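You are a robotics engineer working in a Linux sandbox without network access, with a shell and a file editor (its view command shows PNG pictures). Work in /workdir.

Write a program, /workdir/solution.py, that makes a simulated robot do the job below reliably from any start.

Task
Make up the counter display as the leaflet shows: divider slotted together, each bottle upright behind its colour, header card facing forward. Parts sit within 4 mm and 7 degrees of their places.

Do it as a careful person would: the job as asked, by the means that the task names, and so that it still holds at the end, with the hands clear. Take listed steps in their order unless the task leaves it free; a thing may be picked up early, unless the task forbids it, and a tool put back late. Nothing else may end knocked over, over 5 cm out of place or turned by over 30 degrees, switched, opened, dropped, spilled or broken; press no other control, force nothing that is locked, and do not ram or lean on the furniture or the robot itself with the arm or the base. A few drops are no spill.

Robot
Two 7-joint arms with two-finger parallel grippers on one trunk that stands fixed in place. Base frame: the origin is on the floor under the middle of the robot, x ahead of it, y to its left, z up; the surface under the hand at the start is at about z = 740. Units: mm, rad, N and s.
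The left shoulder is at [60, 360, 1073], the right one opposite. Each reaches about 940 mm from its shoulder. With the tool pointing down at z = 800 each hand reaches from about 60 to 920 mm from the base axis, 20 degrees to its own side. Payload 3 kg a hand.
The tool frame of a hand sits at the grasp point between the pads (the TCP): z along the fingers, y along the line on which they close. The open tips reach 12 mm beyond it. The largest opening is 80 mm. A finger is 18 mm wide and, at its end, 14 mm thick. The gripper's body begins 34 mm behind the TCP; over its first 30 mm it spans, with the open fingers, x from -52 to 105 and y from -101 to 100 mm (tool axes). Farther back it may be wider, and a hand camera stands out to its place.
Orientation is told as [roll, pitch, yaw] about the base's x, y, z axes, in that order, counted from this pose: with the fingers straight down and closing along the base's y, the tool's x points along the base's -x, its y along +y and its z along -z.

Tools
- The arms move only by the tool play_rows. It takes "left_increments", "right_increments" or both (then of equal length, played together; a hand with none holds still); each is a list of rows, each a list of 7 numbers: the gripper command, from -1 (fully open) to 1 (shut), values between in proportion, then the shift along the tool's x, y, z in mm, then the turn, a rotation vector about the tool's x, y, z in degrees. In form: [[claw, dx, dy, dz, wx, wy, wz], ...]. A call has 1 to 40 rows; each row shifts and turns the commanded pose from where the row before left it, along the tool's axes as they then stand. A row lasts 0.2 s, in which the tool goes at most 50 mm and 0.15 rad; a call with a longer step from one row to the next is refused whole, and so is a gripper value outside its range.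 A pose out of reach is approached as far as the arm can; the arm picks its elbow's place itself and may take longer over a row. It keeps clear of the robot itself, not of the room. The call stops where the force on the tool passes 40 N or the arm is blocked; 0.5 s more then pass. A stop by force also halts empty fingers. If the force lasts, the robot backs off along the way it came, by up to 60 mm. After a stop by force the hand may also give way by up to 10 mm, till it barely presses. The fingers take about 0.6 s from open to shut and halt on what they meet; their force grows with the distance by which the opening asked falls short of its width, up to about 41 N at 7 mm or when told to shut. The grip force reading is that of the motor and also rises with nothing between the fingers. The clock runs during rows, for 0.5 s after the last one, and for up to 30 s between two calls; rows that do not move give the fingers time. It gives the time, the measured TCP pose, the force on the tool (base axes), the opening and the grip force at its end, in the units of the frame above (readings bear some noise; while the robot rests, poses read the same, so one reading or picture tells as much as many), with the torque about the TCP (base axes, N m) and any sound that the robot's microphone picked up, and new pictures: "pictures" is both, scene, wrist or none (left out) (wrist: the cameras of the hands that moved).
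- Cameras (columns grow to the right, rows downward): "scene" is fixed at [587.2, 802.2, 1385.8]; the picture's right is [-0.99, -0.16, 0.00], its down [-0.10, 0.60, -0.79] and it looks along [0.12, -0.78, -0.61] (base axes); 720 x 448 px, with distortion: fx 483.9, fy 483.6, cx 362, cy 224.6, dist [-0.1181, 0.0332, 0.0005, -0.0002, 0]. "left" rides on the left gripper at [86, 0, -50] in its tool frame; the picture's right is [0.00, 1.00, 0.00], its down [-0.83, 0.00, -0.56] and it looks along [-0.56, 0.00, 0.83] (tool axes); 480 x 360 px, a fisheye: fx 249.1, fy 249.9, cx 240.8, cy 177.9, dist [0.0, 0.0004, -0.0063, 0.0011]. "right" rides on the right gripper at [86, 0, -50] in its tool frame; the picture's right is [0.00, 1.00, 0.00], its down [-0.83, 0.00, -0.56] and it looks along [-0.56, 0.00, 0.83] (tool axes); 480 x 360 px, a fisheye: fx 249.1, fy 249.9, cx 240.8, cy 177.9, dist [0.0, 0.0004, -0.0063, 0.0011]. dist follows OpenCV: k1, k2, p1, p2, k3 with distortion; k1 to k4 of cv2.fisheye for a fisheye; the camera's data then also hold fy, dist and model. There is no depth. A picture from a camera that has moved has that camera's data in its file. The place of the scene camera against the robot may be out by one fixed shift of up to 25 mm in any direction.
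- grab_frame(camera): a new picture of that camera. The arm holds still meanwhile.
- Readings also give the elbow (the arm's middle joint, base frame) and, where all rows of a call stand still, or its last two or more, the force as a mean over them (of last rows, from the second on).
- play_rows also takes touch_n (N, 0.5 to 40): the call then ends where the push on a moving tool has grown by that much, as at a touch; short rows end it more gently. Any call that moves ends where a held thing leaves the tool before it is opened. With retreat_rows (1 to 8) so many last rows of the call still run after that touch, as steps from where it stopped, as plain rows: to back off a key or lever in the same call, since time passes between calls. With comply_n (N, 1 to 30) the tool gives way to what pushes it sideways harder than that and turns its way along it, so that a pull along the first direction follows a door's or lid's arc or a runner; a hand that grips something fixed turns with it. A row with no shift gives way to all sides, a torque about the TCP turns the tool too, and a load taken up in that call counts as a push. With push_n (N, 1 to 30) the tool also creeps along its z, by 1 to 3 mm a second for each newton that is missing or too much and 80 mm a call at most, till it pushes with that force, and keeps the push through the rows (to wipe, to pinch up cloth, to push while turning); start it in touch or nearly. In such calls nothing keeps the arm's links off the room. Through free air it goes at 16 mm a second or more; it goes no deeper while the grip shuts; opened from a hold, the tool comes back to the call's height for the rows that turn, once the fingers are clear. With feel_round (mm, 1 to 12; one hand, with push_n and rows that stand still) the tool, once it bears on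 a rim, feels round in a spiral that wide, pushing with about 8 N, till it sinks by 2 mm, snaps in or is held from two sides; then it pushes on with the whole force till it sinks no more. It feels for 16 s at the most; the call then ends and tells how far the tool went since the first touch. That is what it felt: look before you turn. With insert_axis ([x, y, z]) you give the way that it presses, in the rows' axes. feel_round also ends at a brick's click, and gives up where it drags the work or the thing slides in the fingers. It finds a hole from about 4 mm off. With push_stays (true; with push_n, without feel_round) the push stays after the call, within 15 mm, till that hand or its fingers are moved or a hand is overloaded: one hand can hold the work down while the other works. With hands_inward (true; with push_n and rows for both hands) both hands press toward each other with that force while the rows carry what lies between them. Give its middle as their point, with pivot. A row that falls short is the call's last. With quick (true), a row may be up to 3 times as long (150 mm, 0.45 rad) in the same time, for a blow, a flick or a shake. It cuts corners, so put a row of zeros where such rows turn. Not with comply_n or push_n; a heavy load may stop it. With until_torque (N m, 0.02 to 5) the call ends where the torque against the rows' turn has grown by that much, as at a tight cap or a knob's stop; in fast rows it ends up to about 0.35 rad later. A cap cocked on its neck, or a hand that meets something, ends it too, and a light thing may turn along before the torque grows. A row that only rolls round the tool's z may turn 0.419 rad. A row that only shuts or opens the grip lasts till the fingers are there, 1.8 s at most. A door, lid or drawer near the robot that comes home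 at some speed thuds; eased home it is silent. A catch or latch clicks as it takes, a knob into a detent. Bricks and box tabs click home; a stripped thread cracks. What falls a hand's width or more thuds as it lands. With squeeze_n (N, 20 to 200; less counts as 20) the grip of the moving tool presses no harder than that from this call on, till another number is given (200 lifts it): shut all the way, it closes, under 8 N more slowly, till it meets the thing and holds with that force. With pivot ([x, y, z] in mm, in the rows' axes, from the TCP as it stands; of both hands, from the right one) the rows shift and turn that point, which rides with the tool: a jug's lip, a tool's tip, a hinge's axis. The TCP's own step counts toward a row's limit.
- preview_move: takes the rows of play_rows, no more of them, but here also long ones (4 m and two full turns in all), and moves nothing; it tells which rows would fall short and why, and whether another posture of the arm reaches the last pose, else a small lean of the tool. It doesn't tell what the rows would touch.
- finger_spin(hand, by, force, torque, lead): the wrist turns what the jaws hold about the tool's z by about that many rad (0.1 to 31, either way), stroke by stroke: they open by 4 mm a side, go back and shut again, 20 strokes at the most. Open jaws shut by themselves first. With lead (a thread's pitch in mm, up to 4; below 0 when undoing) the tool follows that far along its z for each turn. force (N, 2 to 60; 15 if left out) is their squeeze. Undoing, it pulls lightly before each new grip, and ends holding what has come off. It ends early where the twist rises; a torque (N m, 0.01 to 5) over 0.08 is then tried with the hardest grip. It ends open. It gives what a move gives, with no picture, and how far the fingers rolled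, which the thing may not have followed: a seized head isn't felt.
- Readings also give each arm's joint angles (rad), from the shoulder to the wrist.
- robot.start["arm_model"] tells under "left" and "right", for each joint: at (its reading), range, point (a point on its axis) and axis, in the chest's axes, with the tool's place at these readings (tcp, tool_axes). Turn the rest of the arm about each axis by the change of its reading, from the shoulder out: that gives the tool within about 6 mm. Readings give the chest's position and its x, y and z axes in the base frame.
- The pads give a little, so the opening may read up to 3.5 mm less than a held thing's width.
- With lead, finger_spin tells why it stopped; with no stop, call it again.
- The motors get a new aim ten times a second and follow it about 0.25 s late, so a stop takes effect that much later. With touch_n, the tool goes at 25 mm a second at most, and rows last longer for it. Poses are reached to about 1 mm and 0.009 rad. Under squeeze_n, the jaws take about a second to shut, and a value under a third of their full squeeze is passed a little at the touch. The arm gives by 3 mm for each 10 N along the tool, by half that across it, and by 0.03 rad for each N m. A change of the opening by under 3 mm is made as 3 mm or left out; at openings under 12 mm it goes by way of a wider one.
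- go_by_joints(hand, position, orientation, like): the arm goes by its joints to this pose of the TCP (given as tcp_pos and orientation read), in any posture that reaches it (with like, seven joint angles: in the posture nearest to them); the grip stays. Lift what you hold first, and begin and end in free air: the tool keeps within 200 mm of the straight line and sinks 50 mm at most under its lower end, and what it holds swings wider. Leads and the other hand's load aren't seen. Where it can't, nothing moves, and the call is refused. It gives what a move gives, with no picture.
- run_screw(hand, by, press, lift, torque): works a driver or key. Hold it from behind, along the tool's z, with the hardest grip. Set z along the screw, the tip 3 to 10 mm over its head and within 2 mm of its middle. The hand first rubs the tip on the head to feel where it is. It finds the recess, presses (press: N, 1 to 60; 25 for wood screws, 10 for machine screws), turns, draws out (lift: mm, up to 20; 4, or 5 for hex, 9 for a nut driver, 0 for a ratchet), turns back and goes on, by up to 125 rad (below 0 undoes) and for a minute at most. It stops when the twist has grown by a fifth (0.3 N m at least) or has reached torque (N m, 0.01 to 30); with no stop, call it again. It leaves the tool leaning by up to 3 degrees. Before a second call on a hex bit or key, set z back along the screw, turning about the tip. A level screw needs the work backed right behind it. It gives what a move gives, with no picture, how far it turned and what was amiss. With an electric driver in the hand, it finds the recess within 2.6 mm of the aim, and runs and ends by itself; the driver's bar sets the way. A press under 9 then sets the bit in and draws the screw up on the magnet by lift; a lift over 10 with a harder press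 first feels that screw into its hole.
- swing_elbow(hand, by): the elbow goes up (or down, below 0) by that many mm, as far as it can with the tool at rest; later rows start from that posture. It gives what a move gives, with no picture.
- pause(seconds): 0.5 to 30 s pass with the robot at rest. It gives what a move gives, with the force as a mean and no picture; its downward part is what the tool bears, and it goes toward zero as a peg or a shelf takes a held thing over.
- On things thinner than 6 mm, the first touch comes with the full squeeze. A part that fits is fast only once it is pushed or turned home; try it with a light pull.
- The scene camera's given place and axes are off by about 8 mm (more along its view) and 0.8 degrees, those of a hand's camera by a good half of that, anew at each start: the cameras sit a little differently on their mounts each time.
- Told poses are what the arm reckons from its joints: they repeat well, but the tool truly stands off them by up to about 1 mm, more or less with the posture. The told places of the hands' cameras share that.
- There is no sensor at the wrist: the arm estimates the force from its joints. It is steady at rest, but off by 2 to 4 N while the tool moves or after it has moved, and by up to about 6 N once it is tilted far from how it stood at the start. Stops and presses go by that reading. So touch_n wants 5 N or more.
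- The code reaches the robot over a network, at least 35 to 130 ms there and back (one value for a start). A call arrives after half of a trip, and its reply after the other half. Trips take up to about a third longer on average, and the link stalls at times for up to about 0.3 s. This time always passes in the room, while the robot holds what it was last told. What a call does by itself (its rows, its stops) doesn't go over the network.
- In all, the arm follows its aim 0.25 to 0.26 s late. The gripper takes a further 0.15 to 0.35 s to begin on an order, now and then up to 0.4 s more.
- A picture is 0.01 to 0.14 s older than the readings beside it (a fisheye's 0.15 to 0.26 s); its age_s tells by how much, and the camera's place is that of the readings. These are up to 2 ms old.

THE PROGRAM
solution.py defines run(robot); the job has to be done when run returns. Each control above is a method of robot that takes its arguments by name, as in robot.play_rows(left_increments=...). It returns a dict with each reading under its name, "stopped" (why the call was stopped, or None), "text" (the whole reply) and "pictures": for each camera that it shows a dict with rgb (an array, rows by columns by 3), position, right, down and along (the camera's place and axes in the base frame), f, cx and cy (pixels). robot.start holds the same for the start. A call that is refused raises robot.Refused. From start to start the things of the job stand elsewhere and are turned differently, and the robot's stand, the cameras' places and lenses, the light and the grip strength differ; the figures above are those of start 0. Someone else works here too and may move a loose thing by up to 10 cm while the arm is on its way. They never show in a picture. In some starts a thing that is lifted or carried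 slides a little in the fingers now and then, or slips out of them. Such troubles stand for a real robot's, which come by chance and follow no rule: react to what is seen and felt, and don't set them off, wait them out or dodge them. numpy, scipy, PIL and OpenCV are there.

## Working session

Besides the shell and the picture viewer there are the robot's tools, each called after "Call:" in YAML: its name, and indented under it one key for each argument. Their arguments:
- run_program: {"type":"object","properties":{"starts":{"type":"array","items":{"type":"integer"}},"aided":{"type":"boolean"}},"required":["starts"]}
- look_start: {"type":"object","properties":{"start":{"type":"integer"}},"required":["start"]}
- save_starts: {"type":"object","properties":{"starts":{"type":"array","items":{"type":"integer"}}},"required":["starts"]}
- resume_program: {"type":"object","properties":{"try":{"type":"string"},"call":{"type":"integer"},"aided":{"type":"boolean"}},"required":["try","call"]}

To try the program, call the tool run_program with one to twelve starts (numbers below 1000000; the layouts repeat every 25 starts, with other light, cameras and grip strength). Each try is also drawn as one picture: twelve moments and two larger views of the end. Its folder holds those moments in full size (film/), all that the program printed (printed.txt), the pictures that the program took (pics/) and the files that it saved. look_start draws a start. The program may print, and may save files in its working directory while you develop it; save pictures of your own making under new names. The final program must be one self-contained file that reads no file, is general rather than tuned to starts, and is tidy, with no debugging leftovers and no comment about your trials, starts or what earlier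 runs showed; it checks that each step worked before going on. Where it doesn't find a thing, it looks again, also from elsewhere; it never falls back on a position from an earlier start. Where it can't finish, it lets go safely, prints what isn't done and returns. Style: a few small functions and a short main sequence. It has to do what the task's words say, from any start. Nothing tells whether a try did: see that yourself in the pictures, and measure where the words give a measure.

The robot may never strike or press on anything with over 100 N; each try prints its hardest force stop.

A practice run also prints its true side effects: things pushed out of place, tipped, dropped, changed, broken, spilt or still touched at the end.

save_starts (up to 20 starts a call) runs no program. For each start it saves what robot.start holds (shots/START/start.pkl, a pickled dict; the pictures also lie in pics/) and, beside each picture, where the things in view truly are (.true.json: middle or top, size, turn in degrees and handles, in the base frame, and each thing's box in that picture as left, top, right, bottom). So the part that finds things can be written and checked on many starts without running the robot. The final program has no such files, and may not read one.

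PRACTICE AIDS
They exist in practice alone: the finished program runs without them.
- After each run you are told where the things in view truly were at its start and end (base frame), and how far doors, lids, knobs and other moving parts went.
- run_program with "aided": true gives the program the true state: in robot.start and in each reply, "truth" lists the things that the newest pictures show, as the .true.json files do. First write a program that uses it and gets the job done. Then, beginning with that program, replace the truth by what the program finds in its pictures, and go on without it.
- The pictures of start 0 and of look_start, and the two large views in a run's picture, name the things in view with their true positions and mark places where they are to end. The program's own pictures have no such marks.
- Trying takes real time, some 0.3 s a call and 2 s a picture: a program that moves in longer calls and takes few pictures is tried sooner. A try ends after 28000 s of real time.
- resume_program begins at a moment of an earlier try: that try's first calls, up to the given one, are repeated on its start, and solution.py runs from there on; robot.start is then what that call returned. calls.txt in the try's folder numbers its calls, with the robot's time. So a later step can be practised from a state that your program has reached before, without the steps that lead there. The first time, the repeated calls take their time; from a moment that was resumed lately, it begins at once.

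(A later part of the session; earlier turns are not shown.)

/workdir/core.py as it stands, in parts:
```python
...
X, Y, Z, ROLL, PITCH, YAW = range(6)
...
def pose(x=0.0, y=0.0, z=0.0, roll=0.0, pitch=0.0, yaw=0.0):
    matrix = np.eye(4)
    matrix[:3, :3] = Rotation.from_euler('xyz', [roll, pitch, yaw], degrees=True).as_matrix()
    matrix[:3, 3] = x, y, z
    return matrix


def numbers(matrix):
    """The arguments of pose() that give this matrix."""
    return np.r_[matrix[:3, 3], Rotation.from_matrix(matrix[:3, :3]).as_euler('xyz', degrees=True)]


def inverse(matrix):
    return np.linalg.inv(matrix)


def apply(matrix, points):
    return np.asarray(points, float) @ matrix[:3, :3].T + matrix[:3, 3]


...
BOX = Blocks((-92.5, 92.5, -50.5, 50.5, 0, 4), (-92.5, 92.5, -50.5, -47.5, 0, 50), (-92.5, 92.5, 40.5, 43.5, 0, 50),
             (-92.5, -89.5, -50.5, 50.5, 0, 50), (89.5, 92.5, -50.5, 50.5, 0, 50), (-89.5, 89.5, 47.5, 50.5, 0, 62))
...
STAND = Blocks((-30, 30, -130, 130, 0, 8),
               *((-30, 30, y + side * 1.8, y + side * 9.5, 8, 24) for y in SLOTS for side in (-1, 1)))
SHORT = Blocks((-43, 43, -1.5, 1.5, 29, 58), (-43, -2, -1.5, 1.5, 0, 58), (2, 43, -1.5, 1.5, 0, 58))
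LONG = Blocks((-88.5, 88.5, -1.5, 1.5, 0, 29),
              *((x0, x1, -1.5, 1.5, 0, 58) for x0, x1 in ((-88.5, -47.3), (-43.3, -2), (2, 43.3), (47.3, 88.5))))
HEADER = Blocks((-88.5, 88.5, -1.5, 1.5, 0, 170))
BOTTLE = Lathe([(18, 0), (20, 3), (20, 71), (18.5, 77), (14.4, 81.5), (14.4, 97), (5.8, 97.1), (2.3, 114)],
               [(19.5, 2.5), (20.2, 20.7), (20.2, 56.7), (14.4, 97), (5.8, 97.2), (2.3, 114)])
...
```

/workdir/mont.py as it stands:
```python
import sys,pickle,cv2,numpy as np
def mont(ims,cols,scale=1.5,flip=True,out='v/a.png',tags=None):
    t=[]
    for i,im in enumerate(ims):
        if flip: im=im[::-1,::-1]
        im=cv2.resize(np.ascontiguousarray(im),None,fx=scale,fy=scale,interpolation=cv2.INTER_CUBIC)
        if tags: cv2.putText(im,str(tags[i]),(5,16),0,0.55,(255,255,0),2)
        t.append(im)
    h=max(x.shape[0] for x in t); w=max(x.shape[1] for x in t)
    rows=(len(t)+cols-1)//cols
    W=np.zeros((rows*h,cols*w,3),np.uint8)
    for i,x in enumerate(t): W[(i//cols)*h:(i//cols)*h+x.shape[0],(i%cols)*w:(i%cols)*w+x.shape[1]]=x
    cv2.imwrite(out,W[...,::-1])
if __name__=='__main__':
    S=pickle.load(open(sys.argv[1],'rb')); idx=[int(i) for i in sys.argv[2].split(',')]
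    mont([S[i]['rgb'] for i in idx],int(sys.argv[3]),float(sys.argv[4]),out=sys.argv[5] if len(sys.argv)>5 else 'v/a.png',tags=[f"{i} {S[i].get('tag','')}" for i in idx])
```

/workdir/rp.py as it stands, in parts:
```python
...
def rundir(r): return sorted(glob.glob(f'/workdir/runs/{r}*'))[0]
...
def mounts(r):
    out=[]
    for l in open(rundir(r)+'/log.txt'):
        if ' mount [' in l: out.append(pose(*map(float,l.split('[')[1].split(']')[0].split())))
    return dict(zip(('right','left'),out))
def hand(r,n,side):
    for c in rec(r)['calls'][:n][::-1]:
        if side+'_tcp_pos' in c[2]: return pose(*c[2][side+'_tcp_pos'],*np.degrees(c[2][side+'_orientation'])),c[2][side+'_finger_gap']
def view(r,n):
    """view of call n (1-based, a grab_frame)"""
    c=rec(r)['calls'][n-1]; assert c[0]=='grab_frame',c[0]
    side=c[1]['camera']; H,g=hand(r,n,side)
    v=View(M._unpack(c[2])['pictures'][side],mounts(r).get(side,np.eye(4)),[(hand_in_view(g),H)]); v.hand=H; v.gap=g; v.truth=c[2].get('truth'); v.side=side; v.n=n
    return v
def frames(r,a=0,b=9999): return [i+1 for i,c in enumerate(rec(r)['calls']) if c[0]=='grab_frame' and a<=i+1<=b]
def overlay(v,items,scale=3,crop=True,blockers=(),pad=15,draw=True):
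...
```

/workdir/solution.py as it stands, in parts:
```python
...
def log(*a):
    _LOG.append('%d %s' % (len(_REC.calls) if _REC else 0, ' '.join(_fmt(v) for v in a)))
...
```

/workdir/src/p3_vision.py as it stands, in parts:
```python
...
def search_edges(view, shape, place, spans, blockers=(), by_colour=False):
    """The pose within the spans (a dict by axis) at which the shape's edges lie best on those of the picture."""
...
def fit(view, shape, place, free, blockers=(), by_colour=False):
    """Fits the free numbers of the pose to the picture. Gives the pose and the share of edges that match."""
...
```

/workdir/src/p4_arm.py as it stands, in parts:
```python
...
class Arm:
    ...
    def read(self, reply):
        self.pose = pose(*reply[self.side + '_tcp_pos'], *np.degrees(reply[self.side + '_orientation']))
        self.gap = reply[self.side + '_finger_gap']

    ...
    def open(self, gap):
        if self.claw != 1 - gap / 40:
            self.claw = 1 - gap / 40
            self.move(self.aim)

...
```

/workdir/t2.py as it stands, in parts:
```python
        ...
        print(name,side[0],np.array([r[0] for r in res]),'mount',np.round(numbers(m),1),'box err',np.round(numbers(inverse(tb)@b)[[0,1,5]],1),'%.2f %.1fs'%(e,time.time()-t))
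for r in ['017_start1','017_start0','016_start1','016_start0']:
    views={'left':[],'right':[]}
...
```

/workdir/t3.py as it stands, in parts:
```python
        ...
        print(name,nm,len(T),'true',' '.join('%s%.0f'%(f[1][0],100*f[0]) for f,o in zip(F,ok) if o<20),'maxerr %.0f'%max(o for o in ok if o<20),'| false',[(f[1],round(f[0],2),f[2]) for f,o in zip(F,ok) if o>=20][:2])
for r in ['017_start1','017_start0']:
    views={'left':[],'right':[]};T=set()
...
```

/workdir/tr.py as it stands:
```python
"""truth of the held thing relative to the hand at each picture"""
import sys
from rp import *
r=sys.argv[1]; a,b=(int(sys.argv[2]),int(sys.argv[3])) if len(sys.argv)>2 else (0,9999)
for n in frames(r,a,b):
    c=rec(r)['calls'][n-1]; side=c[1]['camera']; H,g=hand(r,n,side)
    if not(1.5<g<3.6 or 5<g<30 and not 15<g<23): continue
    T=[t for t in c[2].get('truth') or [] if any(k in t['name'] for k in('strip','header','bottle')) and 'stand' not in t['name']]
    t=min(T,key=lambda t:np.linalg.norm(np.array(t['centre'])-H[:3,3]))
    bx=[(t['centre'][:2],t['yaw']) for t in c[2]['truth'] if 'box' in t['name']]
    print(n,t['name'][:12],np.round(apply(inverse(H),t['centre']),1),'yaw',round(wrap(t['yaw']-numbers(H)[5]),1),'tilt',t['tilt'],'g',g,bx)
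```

```bash
cd /workdir && ./lg 018_start9 60 190 | cut -c1-130; ./lg 018_start9 196 999 all | cut -c1-250; python tr.py 018_start9;  echo; ./lg 018_start13 465 999 | cut -c1-130 | head -16; python tr.py 018_start13 470 495; echo;  ./lg 018_start6 130 999 | cut -c1-130 | head -20; python tr.py 018_start6 100 190
```

```text
62 search stand [825.8 432.7 -120.6] 0.91
62 plan -45.00 [-80.0 -50.0] 23.01
68 find_bottle blue [630.0 15.0] ((0.77 blue [626.0 13.0]))
68    at [634.7 15.4] 0.74
68 bottle grip [634.7 15.4 833.5 0.0 0.0 33.2] 0.00
71 find_bottle blue [634.7 15.4] ((0.79 blue [630.7 9.4]) (0.41 white [658.7 35.4]) (0.36 white [596.7 -8.6]))
71    at [635.0 15.2] 0.81
80 plan -270.00 [-120.0 -70.0] 0.00
86 confirm box [759.5 133.1 174.0] moved [-0.2 -0.4 -0.1] 0.98
92 confirm box [759.2 133.5 174.2] moved [0.4 -0.3 0.2] 0.99
103 confirm box [638.0 62.6 -96.1] moved [0.3 -1.6 -0.1] 0.95
108 confirm stand [826.3 433.2 -120.2] moved [-0.6 0.2 0.4] 0.81
113 confirm stand [825.9 433.2 -120.3] moved [0.2 -0.4 -0.1] 0.94
124 confirm stand [644.3 539.9 -120.6] moved [-0.8 -0.3 0.0] 0.82
129 confirm box [638.0 62.5 -95.9] moved [0.1 0.1 0.2] 0.96
129 labels [19.2 5.5 0.56 3.2 18.3 27.8 -13.3 -22.3]
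129 (pink white orange blue)
134 confirm stand [644.3 539.9 -120.6] moved [0.0 -0.0 -0.0] 0.87
134 find_card header [0.3 109.6 8.0 1.2 0.0 0.0] 0.93
139 confirm stand [644.7 539.5 -120.5] moved [0.1 0.5 0.1] 0.84
151 confirm stand [644.0 540.3 -120.6] moved [-0.3 -1.0 -0.1] 0.91
151 find_card long strip [0.4 55.4 8.0 -0.3 0.0 0.0] 0.79
157 confirm stand [643.8 539.9 -120.4] moved [0.4 0.1 0.2] 0.84
166 confirm box [638.1 63.1 -96.1] moved [-0.6 0.1 -0.2] 0.94
166 card_in_hand [-56.2 -1.0 -46.5 0.0 0.1 0.0] 0.84 [-2.2 0.1 1.6 -0.0 0.6 -0.1] 0.92
170 seated [2.2 -0.2 -0.1 -0.0 -0.1 0.1]
176 tilt 0.70 0.87
178 tilt 0.70 0.85
180 tilt 0.70 0.85
188 confirm box [637.6 61.3 -96.1] moved [1.9 -0.3 -0.0] 0.96
188 find_card long strip [-0.1 -3.6 4.0 0.0 0.0 -0.0] 0.83
196   l [538.8 577.4 960.0 -1.0 0.0 -120.5] e [0.0 0.3 0.1 -0.1 0.1 -0.2] g 22.50 F (1.10 0.20 0.90) 
197   l [538.8 577.4 830.0 -1.0 0.0 -120.5] e [0.6 0.8 -0.1 0.0 0.1 0.2] g 22.50 F (1.60 -0.20 1.30) 
199 confirm stand [643.2 540.2 -120.5] moved [0.5 -0.4 0.0] 0.93
200   l [538.2 577.1 830.0 -1.0 0.0 -120.5] e [-0.0 0.9 -0.4 0.0 0.1 0.2] g 22.50 F (2.40 -0.10 1.10) 
201   l [537.7 577.4 795.0 -1.0 0.0 -120.5] e [0.2 -0.1 -0.2 0.0 0.1 0.2] g 22.50 F (0.90 0.20 1.70) 
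202   l [537.6 577.4 794.9 -1.0 0.0 -120.5] e [0.1 -0.2 -0.1 0.0 0.1 0.1] g 3.00 F (0.70 -0.10 1.60) 
203   l [537.6 577.4 824.9 -1.0 0.1 -120.5] e [0.4 -1.0 0.1 -0.1 0.1 0.1] g 3.00 F (1.30 -0.70 -2.00) 
204   l [537.3 577.5 990.0 -1.0 0.1 -120.4] e [-0.8 0.7 0.6 -0.0 -0.1 0.1] g 3.00 F (0.70 0.20 -1.10) 
205   l [655.1 59.5 990.0 0.0 0.1 -6.1] e [-40.7 116.1 0.8 -0.5 0.3 -26.4] g 0.00 F (0.10 1.20 -0.30) stopped in row 14 (left hand): the held thing left the tool; the com
205 SETBACK something slipped out of the left hand
205 Traceback (most recent call last):
205 cpu 46.06
166 long divider [-57.8   0.2 -17.7] yaw 0.1 tilt 0 g 3.0 [([639.0, 64.0], -96.0)]
168 long divider [-57.1   0.7 -17.2] yaw 0.1 tilt 4 g 3.0 [([639.0, 64.0], -96.0)]
171 long divider [-57.9   0.5 -17.4] yaw 0.0 tilt 0 g 3.0 [([639.0, 62.0], -96.0)]
176 long divider [-57.8  -0.6 -17.4] yaw 0.1 tilt 0 g 8.0 [([639.0, 62.0], -96.0)]
178 long divider [-57.8  -0.6 -17.5] yaw 0.1 tilt 0 g 8.0 [([639.0, 62.0], -96.0)]
180 long divider [-57.8  -0.6 -17.4] yaw 0.1 tilt 0 g 8.0 [([639.0, 62.0], -96.0)]

465 confirm stand [675.6 197.0 -101.7] moved [-0.4 -1.7 0.3] 0.95
465 find_card header [-79.7 110.2 5.1 -0.3 -3.3 -0.0] 0.67
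470 confirm stand [676.2 196.8 -101.8] moved [0.1 0.6 -0.1] 0.89
479 confirm box [671.0 -17.4 167.4] moved [1.6 -0.8 0.4] 0.96
479 card_in_hand [39.7 -0.2 -154.8 -0.0 0.0 -0.2] 0.76 [4.8 0.3 -2.8 -0.0 -0.2 -0.1] 0.81
482 seated [3.2 0.7 48.5 -0.1 -2.3 -0.3]
484 SETBACK the header doesn't go in
487 confirm box [671.1 -18.7 168.6] moved [-0.4 1.3 1.2] 0.96
487 card_in_hand [39.7 0.1 -154.8 -0.0 0.0 -0.3] 0.61 [-0.0 0.1 -1.6 0.0 0.7 -0.0] 0.66
490 seated [1.8 -2.1 56.6 -0.2 -1.9 0.2]
492 SETBACK the header doesn't go in
495 confirm box [671.1 -17.4 167.8] moved [0.3 -1.3 -0.8] 0.92
495 card_in_hand [39.7 -0.2 -154.8 -0.0 0.0 -0.4] 0.65 [1.4 0.2 -2.7 -0.0 0.6 -0.1] 0.71
498 seated [-0.1 1.3 49.5 0.1 -2.3 -0.2]
500 SETBACK the header doesn't go in
503 confirm box [671.0 -19.1 168.8] moved [-0.3 1.7 1.0] 0.96
479 header card [ 39.3   0.3 -69.4] yaw 0.1 tilt 0 g 2.9 [([671.0, -17.0], 167.0)]
481 header card [ 39.1   0.  -69.7] yaw 0.6 tilt 2 g 2.9 [([671.0, -17.0], 167.0)]
483 header card [ 39.8   0.  -69.2] yaw -0.4 tilt 2 g 2.9 [([671.0, -18.0], 167.0)]
487 header card [ 39.    1.  -69.4] yaw 0.4 tilt 0 g 2.9 [([671.0, -18.0], 167.0)]
489 header card [ 39.1   0.1 -69.8] yaw -0.1 tilt 2 g 2.9 [([671.0, -18.0], 167.0)]
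491 header card [ 39.2   0.2 -69.3] yaw -0.1 tilt 2 g 2.9 [([671.0, -18.0], 167.0)]
495 header card [ 39.3   0.9 -69.4] yaw -0.1 tilt 0 g 2.9 [([671.0, -18.0], 167.0)]

131 seated [1.6 -0.6 -0.0 -0.0 -0.0 0.0]
137 tilt -0.65 0.88
139 tilt -0.67 0.83
141 tilt -0.67 0.83
149 confirm box [675.1 -6.3 71.2] moved [0.5 0.2 0.1] 0.97
149 find_card long strip [-0.3 -3.3 4.0 0.0 0.0 -0.0] 0.87
154 confirm stand [759.4 285.9 -60.1] moved [-0.6 0.7 0.0] 0.96
154 find_card short strip 1 [0.9 -109.5 8.0 0.2 0.0 0.0] 0.95
160 confirm stand [760.2 285.5 -60.1] moved [0.8 0.5 0.0] 0.95
169 confirm box [675.1 -6.3 71.3] moved [-0.1 -0.1 0.1] 0.98
169 card_in_hand [-20.4 0.1 -47.1 -0.0 -0.1 0.3] 0.76 [-4.4 0.0 2.8 -0.0 1.9 -0.0] 0.90
172 seated [-1.1 9.8 58.2 0.0 4.1 0.2]
174 SETBACK the short strip 1 doesn't go in
179 confirm box [675.4 -6.2 71.3] moved [0.2 -0.2 -0.0] 0.98
179 card_in_hand [-20.4 0.0 -47.1 -0.0 -0.1 0.3] 0.77 [-4.6 0.0 2.6 -0.0 2.0 -0.1] 0.88
182 seated [-1.0 9.1 58.2 -0.1 4.7 0.1]
184 SETBACK the short strip 1 doesn't go in
187 confirm box [675.3 -6.5 71.3] moved [-0.3 0.0 -0.0] 0.98
187 card_in_hand [-20.4 0.5 -47.1 -0.0 -0.1 0.3] 0.79 [-3.1 0.0 2.7 -0.0 1.1 0.0] 0.86
190 seated [-1.5 9.4 58.1 0.3 4.4 0.1]
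127 long divider [-56.9   0.3 -17.9] yaw 0.0 tilt 0 g 3.0 [([674.0, -6.0], 71.0)]
129 long divider [-57.7   0.1 -17.9] yaw 0.0 tilt 4 g 3.0 [([674.0, -6.0], 71.0)]
132 long divider [-57.    0.  -17.8] yaw 0.0 tilt 0 g 3.0 [([674.0, -6.0], 71.0)]
137 long divider [-57.2   0.6 -17.8] yaw 0.0 tilt 0 g 7.8 [([674.0, -6.0], 71.0)]
139 long divider [-57.2   0.6 -17.8] yaw 0.0 tilt 0 g 7.8 [([674.0, -6.0], 71.0)]
141 long divider [-57.2   0.6 -17.8] yaw 0.0 tilt 0 g 7.8 [([674.0, -6.0], 71.0)]
169 short divide [-22.5   0.5 -18. ] yaw -0.0 tilt 0 g 3.0 [([674.0, -6.0], 71.0)]
171 short divide [-22.9   0.5 -18. ] yaw -0.0 tilt 4 g 3.0 [([674.0, -6.0], 71.0)]
173 short divide [-22.3  -0.2 -18.4] yaw -0.1 tilt 4 g 3.0 [([674.0, -6.0], 71.0)]
179 short divide [-22.5   0.7 -17.7] yaw -0.0 tilt 0 g 3.0 [([674.0, -6.0], 71.0)]
181 short divide [-23.4   0.1 -18. ] yaw 0.4 tilt 4 g 3.0 [([674.0, -6.0], 71.0)]
183 short divide [-22.6   0.6 -17.5] yaw -0.0 tilt 5 g 3.0 [([674.0, -6.0], 71.0)]
187 short divide [-23.   -0.3 -17.8] yaw -0.0 tilt 0 g 3.0 [([674.0, -6.0], 71.0)]
189 short divide [-22.7  -0.  -18. ] yaw -0.1 tilt 4 g 3.0 [([674.0, -6.0], 71.0)]
```

```bash
cd /workdir && cat > t5.py <<'E'
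from rp import *
import re
def vec(s): return np.array([float(x) for x in s.split()])
def tp(t,h): return pose(*t['centre'][:2],t['centre'][2]-h,yaw=t['yaw'])
for r in ['016_start0','016_start1','017_start0','018_start1','018_start6','018_start9','018_start13']:
    L=open(rundir(r)+'/log.txt').read().split('\n'); seen=set(); 
    for i,l in enumerate(L):
        if 'card_in_hand' not in l: continue
        n=int(l.split()[0]); ih=vec(l.split('[')[1].split(']')[0])
        if round(ih[0],1) in seen: continue
        seen.add(round(ih[0],1))
        try: v=view(r,n)
        except Exception as e: continue
        if not v.truth or 'confirm' not in L[i-1]: continue
        b=vec(L[i-1].split('[')[1].split(']')[0]); box=pose(b[0],b[1],740,yaw=b[2])
        shape=HEADER if ih[2]<-100 else LONG if ih[0]<-40 else SHORT
        H=v.hand; P=H@pose(*ih)
        t=min([t for t in v.truth if 'strip' in t['name'] or 'header' in t['name']],key=lambda t:np.linalg.norm(t['centre']-apply(P,[0,0,29 if shape is not HEADER else 85])))
        tb=[t for t in v.truth if 'box' in t['name']][0]
        R=H[:3,:3].T
        ce=R@(apply(P,[0,0,29 if shape is not HEADER else 85])-t['centre']); be=R@(np.r_[b[:2],771]-tb['centre'])
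        p,q=fit(v,shape,search_edges(v,shape,P,{X:6}),(X,Y,YAW)); dx=numbers(inverse(P)@p)[0]
        # grasp frame
        g=[m for m in frames(r,0,n-1)][-1]; vg=view(r,g); 
        tg=min([t for t in vg.truth if 'strip' in t['name'] and 'stand' not in t['name'] or 'header' in t['name']],key=lambda t:np.linalg.norm(t['centre'][:2]-apply(vg.hand,[ih[0],0,0])[:2]))
        sg=[t for t in vg.truth if 'stand' in t['name']][0]
        ls=[x for x in L[:i] if 'confirm stand' in x][-1]; s=vec(ls.split('[')[1].split(']')[0])
        se=vg.hand[:3,:3].T@(np.r_[s[:2],752]-sg['centre'])
        print(r[:3],r[9:].ljust(2),n,'HLS'[[HEADER,LONG,SHORT].index(shape)],'card err',np.round(ce,1),'box err',np.round(be[:2],1),'REL',np.round((ce-be)[:2],1),'Xfit %.1f -> %.1f'%(dx,(ce-be)[0]+dx),'stand err',np.round(se[:2],1),'yaws %.0f %.0f'%(numbers(vg.hand)[5],numbers(H)[5]))
E
python t5.py; for r in 018_start1 018_start6 018_start9 018_start13; do ./lg $r 0 62 | grep mount; done; python tr.py 018_start13 230 460 | cut -c1-60
```

```text
017 0  125 L card err [-0.8 -1.4 -0.5] box err [-0.7 -1.5] REL [-0.1  0.1] Xfit 0.1 -> -0.1 stand err [-0.3  1.8] yaws -76 138
017 0  167 S card err [-0.2 -1.7  0.6] box err [ 0.6 -0.8] REL [-0.8 -0.9] Xfit 0.1 -> -0.6 stand err [0.2 1.1] yaws -74 48
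017 0  200 S card err [-0.4 -1.4  0.3] box err [ 1.1 -1.8] REL [-1.5  0.4] Xfit 0.2 -> -1.4 stand err [0.2 1.3] yaws -75 47
017 0  233 S card err [ 0.6 -2.1  0.5] box err [ 0.4 -1.3] REL [ 0.2 -0.8] Xfit -0.3 -> -0.2 stand err [0.4 1.1] yaws -75 46
017 0  524 H card err [ 0.9  1.1 -0.2] box err [1.4 1. ] REL [-0.5  0.1] Xfit -0.7 -> -1.3 stand err [0.7 1.7] yaws -74 -45
018 1  125 L card err [ 1.2 -0.8  0.1] box err [-2.7  0.7] REL [ 3.9 -1.5] Xfit -0.4 -> 3.5 stand err [1.3 0.1] yaws -75 161
018 6  127 L card err [ 0.8 -1.6  0.1] box err [-0.3 -1.3] REL [ 1.1 -0.3] Xfit -0.1 -> 1.1 stand err [0.5 0.9] yaws -60 71
018 6  169 S card err [ 2.1 -0.4 -0.1] box err [-1.1 -0.1] REL [ 3.2 -0.3] Xfit -0.8 -> 2.4 stand err [1.  0.8] yaws -60 161
018 9  166 L card err [ 1.7 -1.2  0.2] box err [ 1.  -0.8] REL [ 0.7 -0.4] Xfit -0.5 -> 0.3 stand err [ 1.6 -0.5] yaws -121 -96
018 13 146 L card err [-0.5 -1.  -0. ] box err [ 1.1 -0.7] REL [-1.5 -0.3] Xfit 0.2 -> -1.3 stand err [-1.7 -0.7] yaws -102 168
018 13 188 S card err [-1.4 -1.  -0.5] box err [-1.  -0.2] REL [-0.4 -0.8] Xfit -0.3 -> -0.7 stand err [-0.8 -1.7] yaws -103 -102
018 13 221 S card err [-1.6 -0.5 -0.6] box err [-1.  -0.7] REL [-0.6  0.2] Xfit -0.0 -> -0.7 stand err [-0.6 -1. ] yaws -102 -103
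018 13 254 S card err [-0.5 -0.8 -1. ] box err [-1.1 -0.1] REL [ 0.6 -0.7] Xfit -0.4 -> 0.2 stand err [-1.1 -1.1] yaws -102 -103
018 13 479 H card err [ 0.4 -0.5 -0.4] box err [-0.1  0.4] REL [ 0.5 -0.9] Xfit -2.4 -> -1.9 stand err [-1.6 -1.2] yaws -102 167
42 mount [-1.9 5.7 0.9 -0.8 -0.1 0.0] box [807.4 73.3 740.0 0.0 0.0 -19.1] 7.50 0.30
59 mount [-1.9 5.4 -3.0 -0.0 -0.0 -0.5] box [809.4 71.3 740.0 0.0 0.0 -19.4] 6.37 0.60
42 mount [-4.5 0.1 -2.5 0.5 0.2 -0.0] box [743.6 66.7 740.0 0.0 0.0 131.1] 7.63 0.30
59 mount [1.3 0.1 -2.0 -0.1 0.0 -0.4] box [745.0 64.0 740.0 0.0 0.0 131.3] 7.69 0.15
42 mount [2.7 1.5 -3.5 0.0 0.5 -0.0] box [762.3 133.6 740.0 0.0 0.0 174.1] 7.68 0.44
59 mount [0.7 -1.9 5.5 -0.1 -0.5 0.1] box [759.3 132.7 740.0 0.0 0.0 174.1] 7.53 0.37
42 mount [-0.3 0.6 4.8 -0.2 -0.1 -0.1] box [733.1 -54.5 740.0 0.0 0.0 -162.5] 7.51 0.36
59 mount [-4.3 -2.2 -2.4 -0.3 0.6 -0.3] box [732.3 -52.2 740.0 0.0 0.0 -162.3] 7.57 0.25
254 short divide [-20.1   0.4 -17.1] yaw 0.3 tilt 0 g 2.9 [(
256 short divide [-20.6  -0.2 -17.8] yaw 0.3 tilt 4 g 2.9 [(
259 short divide [-20.    0.4 -17.8] yaw 0.3 tilt 0 g 2.9 [(
285 pink display [  0.6   0.  -35.6] yaw -69.3 tilt 0 g 28.1
288 pink display [  0.8  -0.4 -35.8] yaw -68.9 tilt 0 g 28.1
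309 white displa [  0.9   0.  -36.3] yaw -89.3 tilt 0 g 27.3
312 white displa [  0.5  -0.1 -36.4] yaw -89.3 tilt 0 g 27.3
333 orange displ [  1.1  -0.7 -36.3] yaw -107.8 tilt 1 g 27.
336 orange displ [  0.8   0.1 -36. ] yaw -107.3 tilt 1 g 27.
357 blue display [  0.8  -0.3 -36.2] yaw -66.2 tilt 0 g 28.1
360 blue display [  0.1  -0.1 -36.4] yaw -66.2 tilt 0 g 28.1
381 pink display [  0.2  -0.4 -35.8] yaw -27.3 tilt 0 g 27.8
384 pink display [ -0.   -0.5 -36.3] yaw -27.8 tilt 1 g 27.8
405 white displa [  0.7   0.  -36.1] yaw -106.7 tilt 0 g 27.
408 white displa [  0.5   0.1 -36.3] yaw -106.2 tilt 0 g 27.
429 orange displ [  1.1  -0.6 -36.4] yaw -100.3 tilt 0 g 27.
432 orange displ [  1.3   0.1 -36.5] yaw -100.2 tilt 0 g 27.
453 blue display [  0.6   0.1 -36.1] yaw -118.0 tilt 1 g 27.
456 blue display [  1.   -0.2 -36.1] yaw -118.0 tilt 1 g 27.
```

```bash
cd /workdir && cat > t6.py <<'E'
from rp import *
ims=[]
for r,n,b in (('018_start13',479,(671.0,-17.4,167.4)),('018_start13',487,(671.1,-18.7,168.6)),('018_start1',125,(661.3,40.5,-19.2)),('018_start1',133,(667,38.3,-19.7))):
    v=view(r,n); ims.append(overlay(v,[(BOX,pose(b[0],b[1],740,yaw=b[2]))],2,False))
mont(ims,2,0.85,True,'v/a.png',[1,2,3,4])
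E
python t6.py
```

```text
(no output)
```

View /workdir/v/a.png

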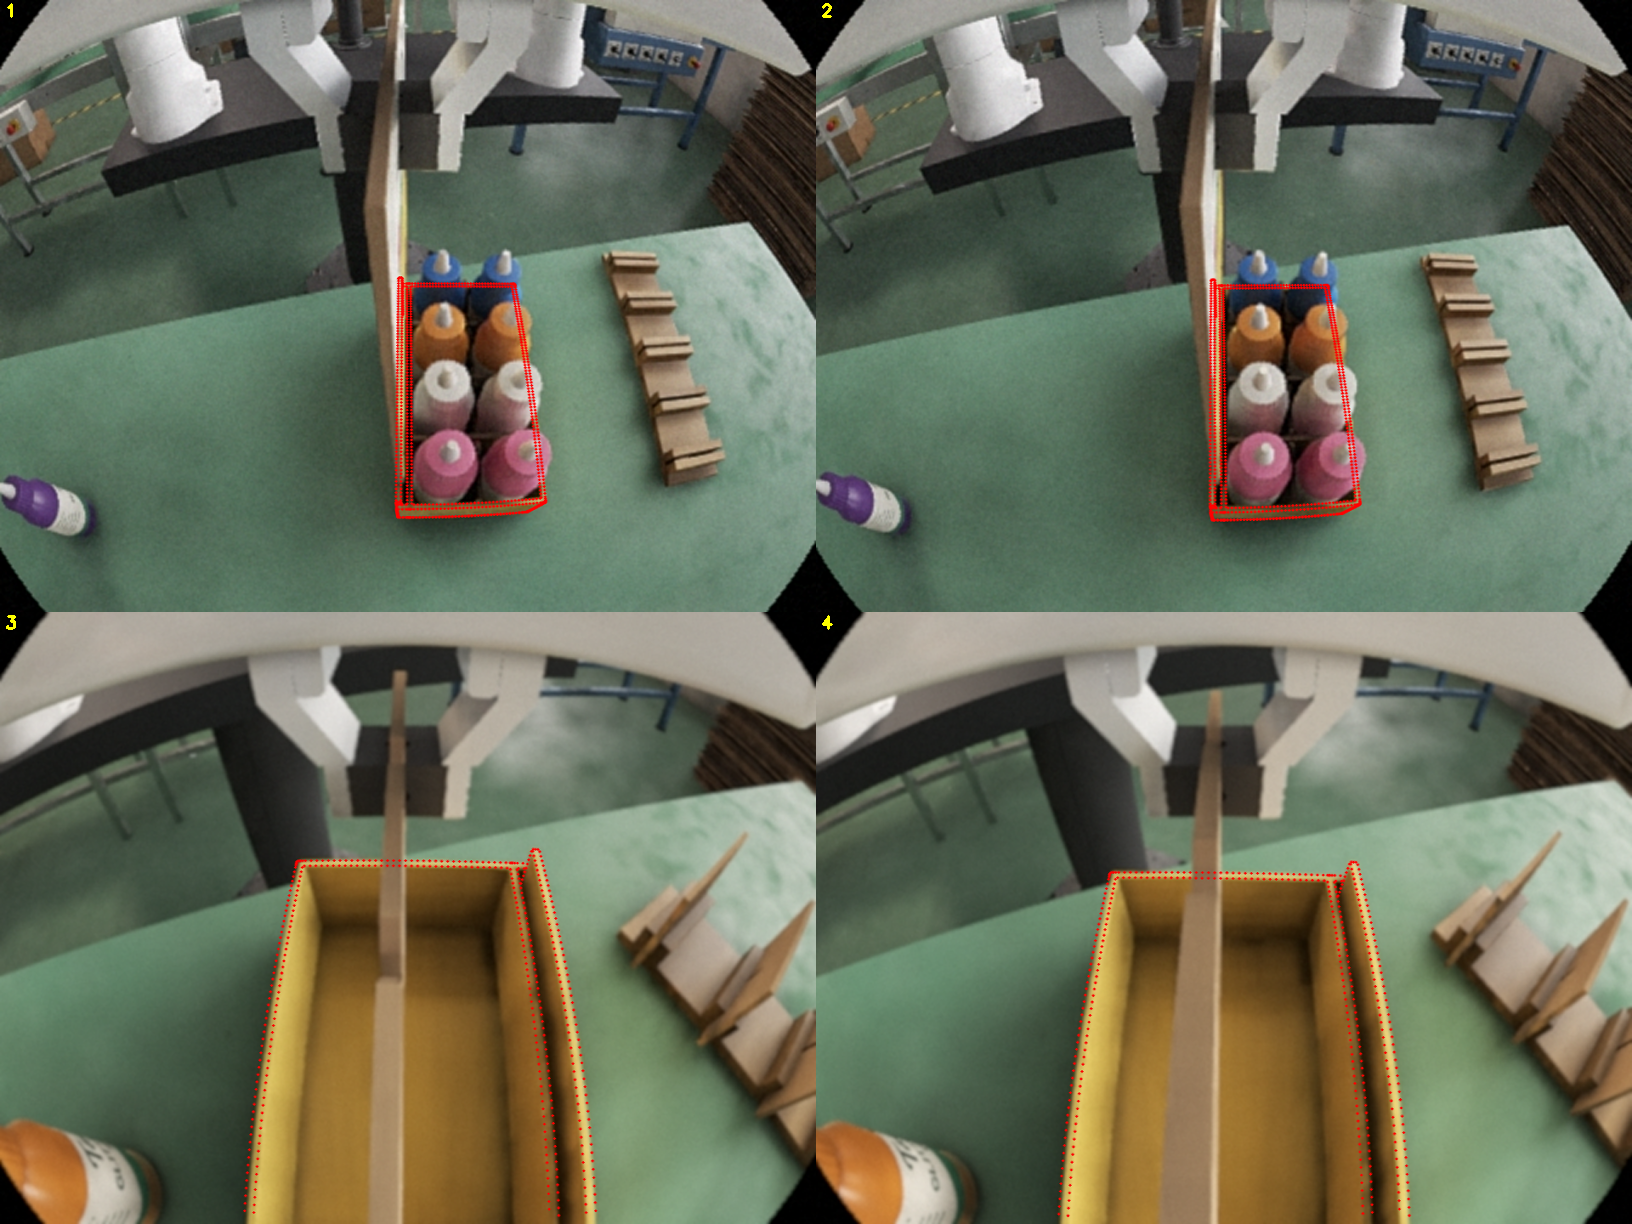

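```bash
cd /workdir && cat > t7.py <<'E'
from rp import *
def vec(s): return np.array([float(x) for x in s.split()])
out=[]
for r in ['017_start0','018_start1','018_start6','018_start9','018_start13']:
    L=open(rundir(r)+'/log.txt').read().split('\n'); last=None
    for i,l in enumerate(L):
        if ' confirm ' not in l: continue
        n=int(l.split()[0]); v=view(r,n); nm=l.split()[2]; shape=BOX if nm=='box' else STAND
        if (nm=='box' and n>265 and v.side=='right') or n>485 or (r=='018_start1' and n>135) or (r=='018_start6' and n>175): continue
        b=vec(l.split('[')[1].split(']')[0]); P=pose(b[0],b[1],740,yaw=b[2])
        t=[t for t in v.truth if nm in t['name']][0]
        bl=[]
        for u in v.truth:
            s=LONG if 'long' in u['name'] else SHORT if 'short' in u['name'] else HEADER if 'header' in u['name'] else BOTTLE if 'bottle' in u['name'] else None
            if s: bl.append((s,pose(*u['centre'][:2],u['centre'][2]-{LONG:29,SHORT:29,HEADER:85,BOTTLE:57}[s],yaw=u['yaw'])))
        p,q=fit(v,shape,P,(X,Y,Z,YAW),bl)
        R=v.hand[:2,:2].T
        e0=R@(P[:2,3]-t['centre'][:2]); e1=R@(p[:2,3]-t['centre'][:2])
        out.append((r,v.side,nm,n,v.hand[2,3],*e0,*e1,p[2,3]-740,*(P[:2,3]-t['centre'][:2]),*(p[:2,3]-t['centre'][:2])))
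for r in sorted({o[0] for o in out}):
  for nm in ('box','stand'):
    O=[o for o in out if o[0]==r and o[2]==nm and o[1]=='left']; A=np.array([o[4:] for o in O],float)
    print(r,nm,len(O)); print('  h  ',' '.join('%5.0f'%a for a in A[:,0])); print('  x  ',' '.join('%5.1f'%a for a in A[:,1])); print('  xz ',' '.join('%5.1f'%a for a in A[:,3])); print('  dz ',' '.join('%5.1f'%a for a in A[:,5]))
E
python t7.py
```

```text
017_start0 box 12
  h     944   822   945   940   866   920   866   920   866   920   865   920
  x     0.8   0.4   0.7   0.6  -0.7  -1.1   0.6   1.5   1.1   1.1   0.4   0.8
  xz    0.8   0.5   0.9   0.8  -0.6  -1.0   0.7   1.6   1.3   1.3   0.5   1.0
  dz    0.2   0.2  -0.4  -0.1   0.0   0.2  -0.1  -0.2  -0.5  -0.5  -0.1  -0.3
017_start0 stand 10
  h    1029   938   946   830   945   830   945   830   945   830
  x     1.9   0.9   1.4  -0.3   0.5   0.2   0.8   0.2   0.9   0.4
  xz    2.1   1.5   1.7  -0.1   0.2  -0.0   1.0   0.1   1.1   0.5
  dz   -1.0  -1.0  -0.6  -0.5   0.9   0.2  -0.1  -0.2  -0.6  -0.2
018_start1 box 6
  h     944   821   945   940   866   866
  x     1.1   0.9   0.9  -1.4  -2.7  -2.4
  xz    1.0   1.4   0.8   0.3  -1.7  -1.8
  dz   -0.0  -1.2  -0.5  -3.3  -1.3  -1.0
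018_start1 stand 4
  h    1030   938   946   830
  x     1.0   1.1   0.6   1.3
  xz    0.9   2.2   0.9   1.3
  dz   -1.6  -2.9  -1.4  -2.2
018_start13 box 13
  h     944   822   945   940   866   920   866   920   865   920   866   920  1024
  x     0.4   0.7   0.6  -1.4   1.1  -0.4  -1.0  -1.4  -1.0  -1.3  -1.1  -2.2  -0.1
  xz    0.4   0.5   0.6  -1.4   0.7  -0.4  -1.0  -1.4  -0.9  -1.2  -1.1  -2.2  -0.1
  dz   -0.2   0.3  -0.3   0.2   0.5  -0.4  -0.2  -0.3  -0.4  -0.4  -0.1  -0.7   1.5
018_start13 stand 15
  h     945   823   946  1030   938   945   830   946   830   946   830   945   830  1028   932
  x    -1.7  -0.6  -1.1  -1.9  -0.2  -2.1  -1.7  -2.9  -0.8  -2.3  -0.6  -2.7  -1.1  -2.4  -1.6
  xz   -1.3  -0.5  -0.9  -1.7   0.5  -2.0  -1.6  -2.8  -0.8  -2.1  -0.6  -2.6  -1.1  -2.0  -0.9
  dz   -1.2  -0.7  -1.1  -0.8  -1.6  -0.5  -0.2  -0.4  -0.6  -0.7   0.1  -0.4   0.1  -1.4  -0.6
018_start6 box 6
  h     944   822   945   865   919   867
  x    -0.7  -0.7  -1.5  -0.3   0.9  -1.1
  xz   -0.7  -0.8  -1.4  -0.4   0.9  -1.1
  dz   -0.5  -0.1  -0.5  -0.1  -0.5  -0.3
018_start6 stand 6
  h    1030   938   945   830   945   830
  x     0.5   1.0   0.3   0.5   0.4   1.0
  xz    0.8   1.6   0.6   0.6   0.4   1.2
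  dz   -1.4  -1.6  -0.7  -0.8  -0.4  -0.7
018_start9 box 6
  h     944   822   945   940   866   920
  x     0.4   0.7   1.5  -0.8   1.0  -0.3
  xz    0.6   0.8   1.7  -0.6   1.3  -0.0
  dz   -0.9  -0.0  -0.5  -0.1  -0.3  -0.6
018_start9 stand 9
  h     946   824   945  1028   937   946   830   945   830
  x     1.0   1.2   0.4  -0.1   0.6   0.4   1.6   0.2   1.6
  xz    1.4   1.5   1.0   0.3   1.3   0.7   1.7   0.1   1.8
  dz   -1.1  -0.7  -1.4  -0.7  -1.2  -0.9  -0.8   0.2  -0.9
```

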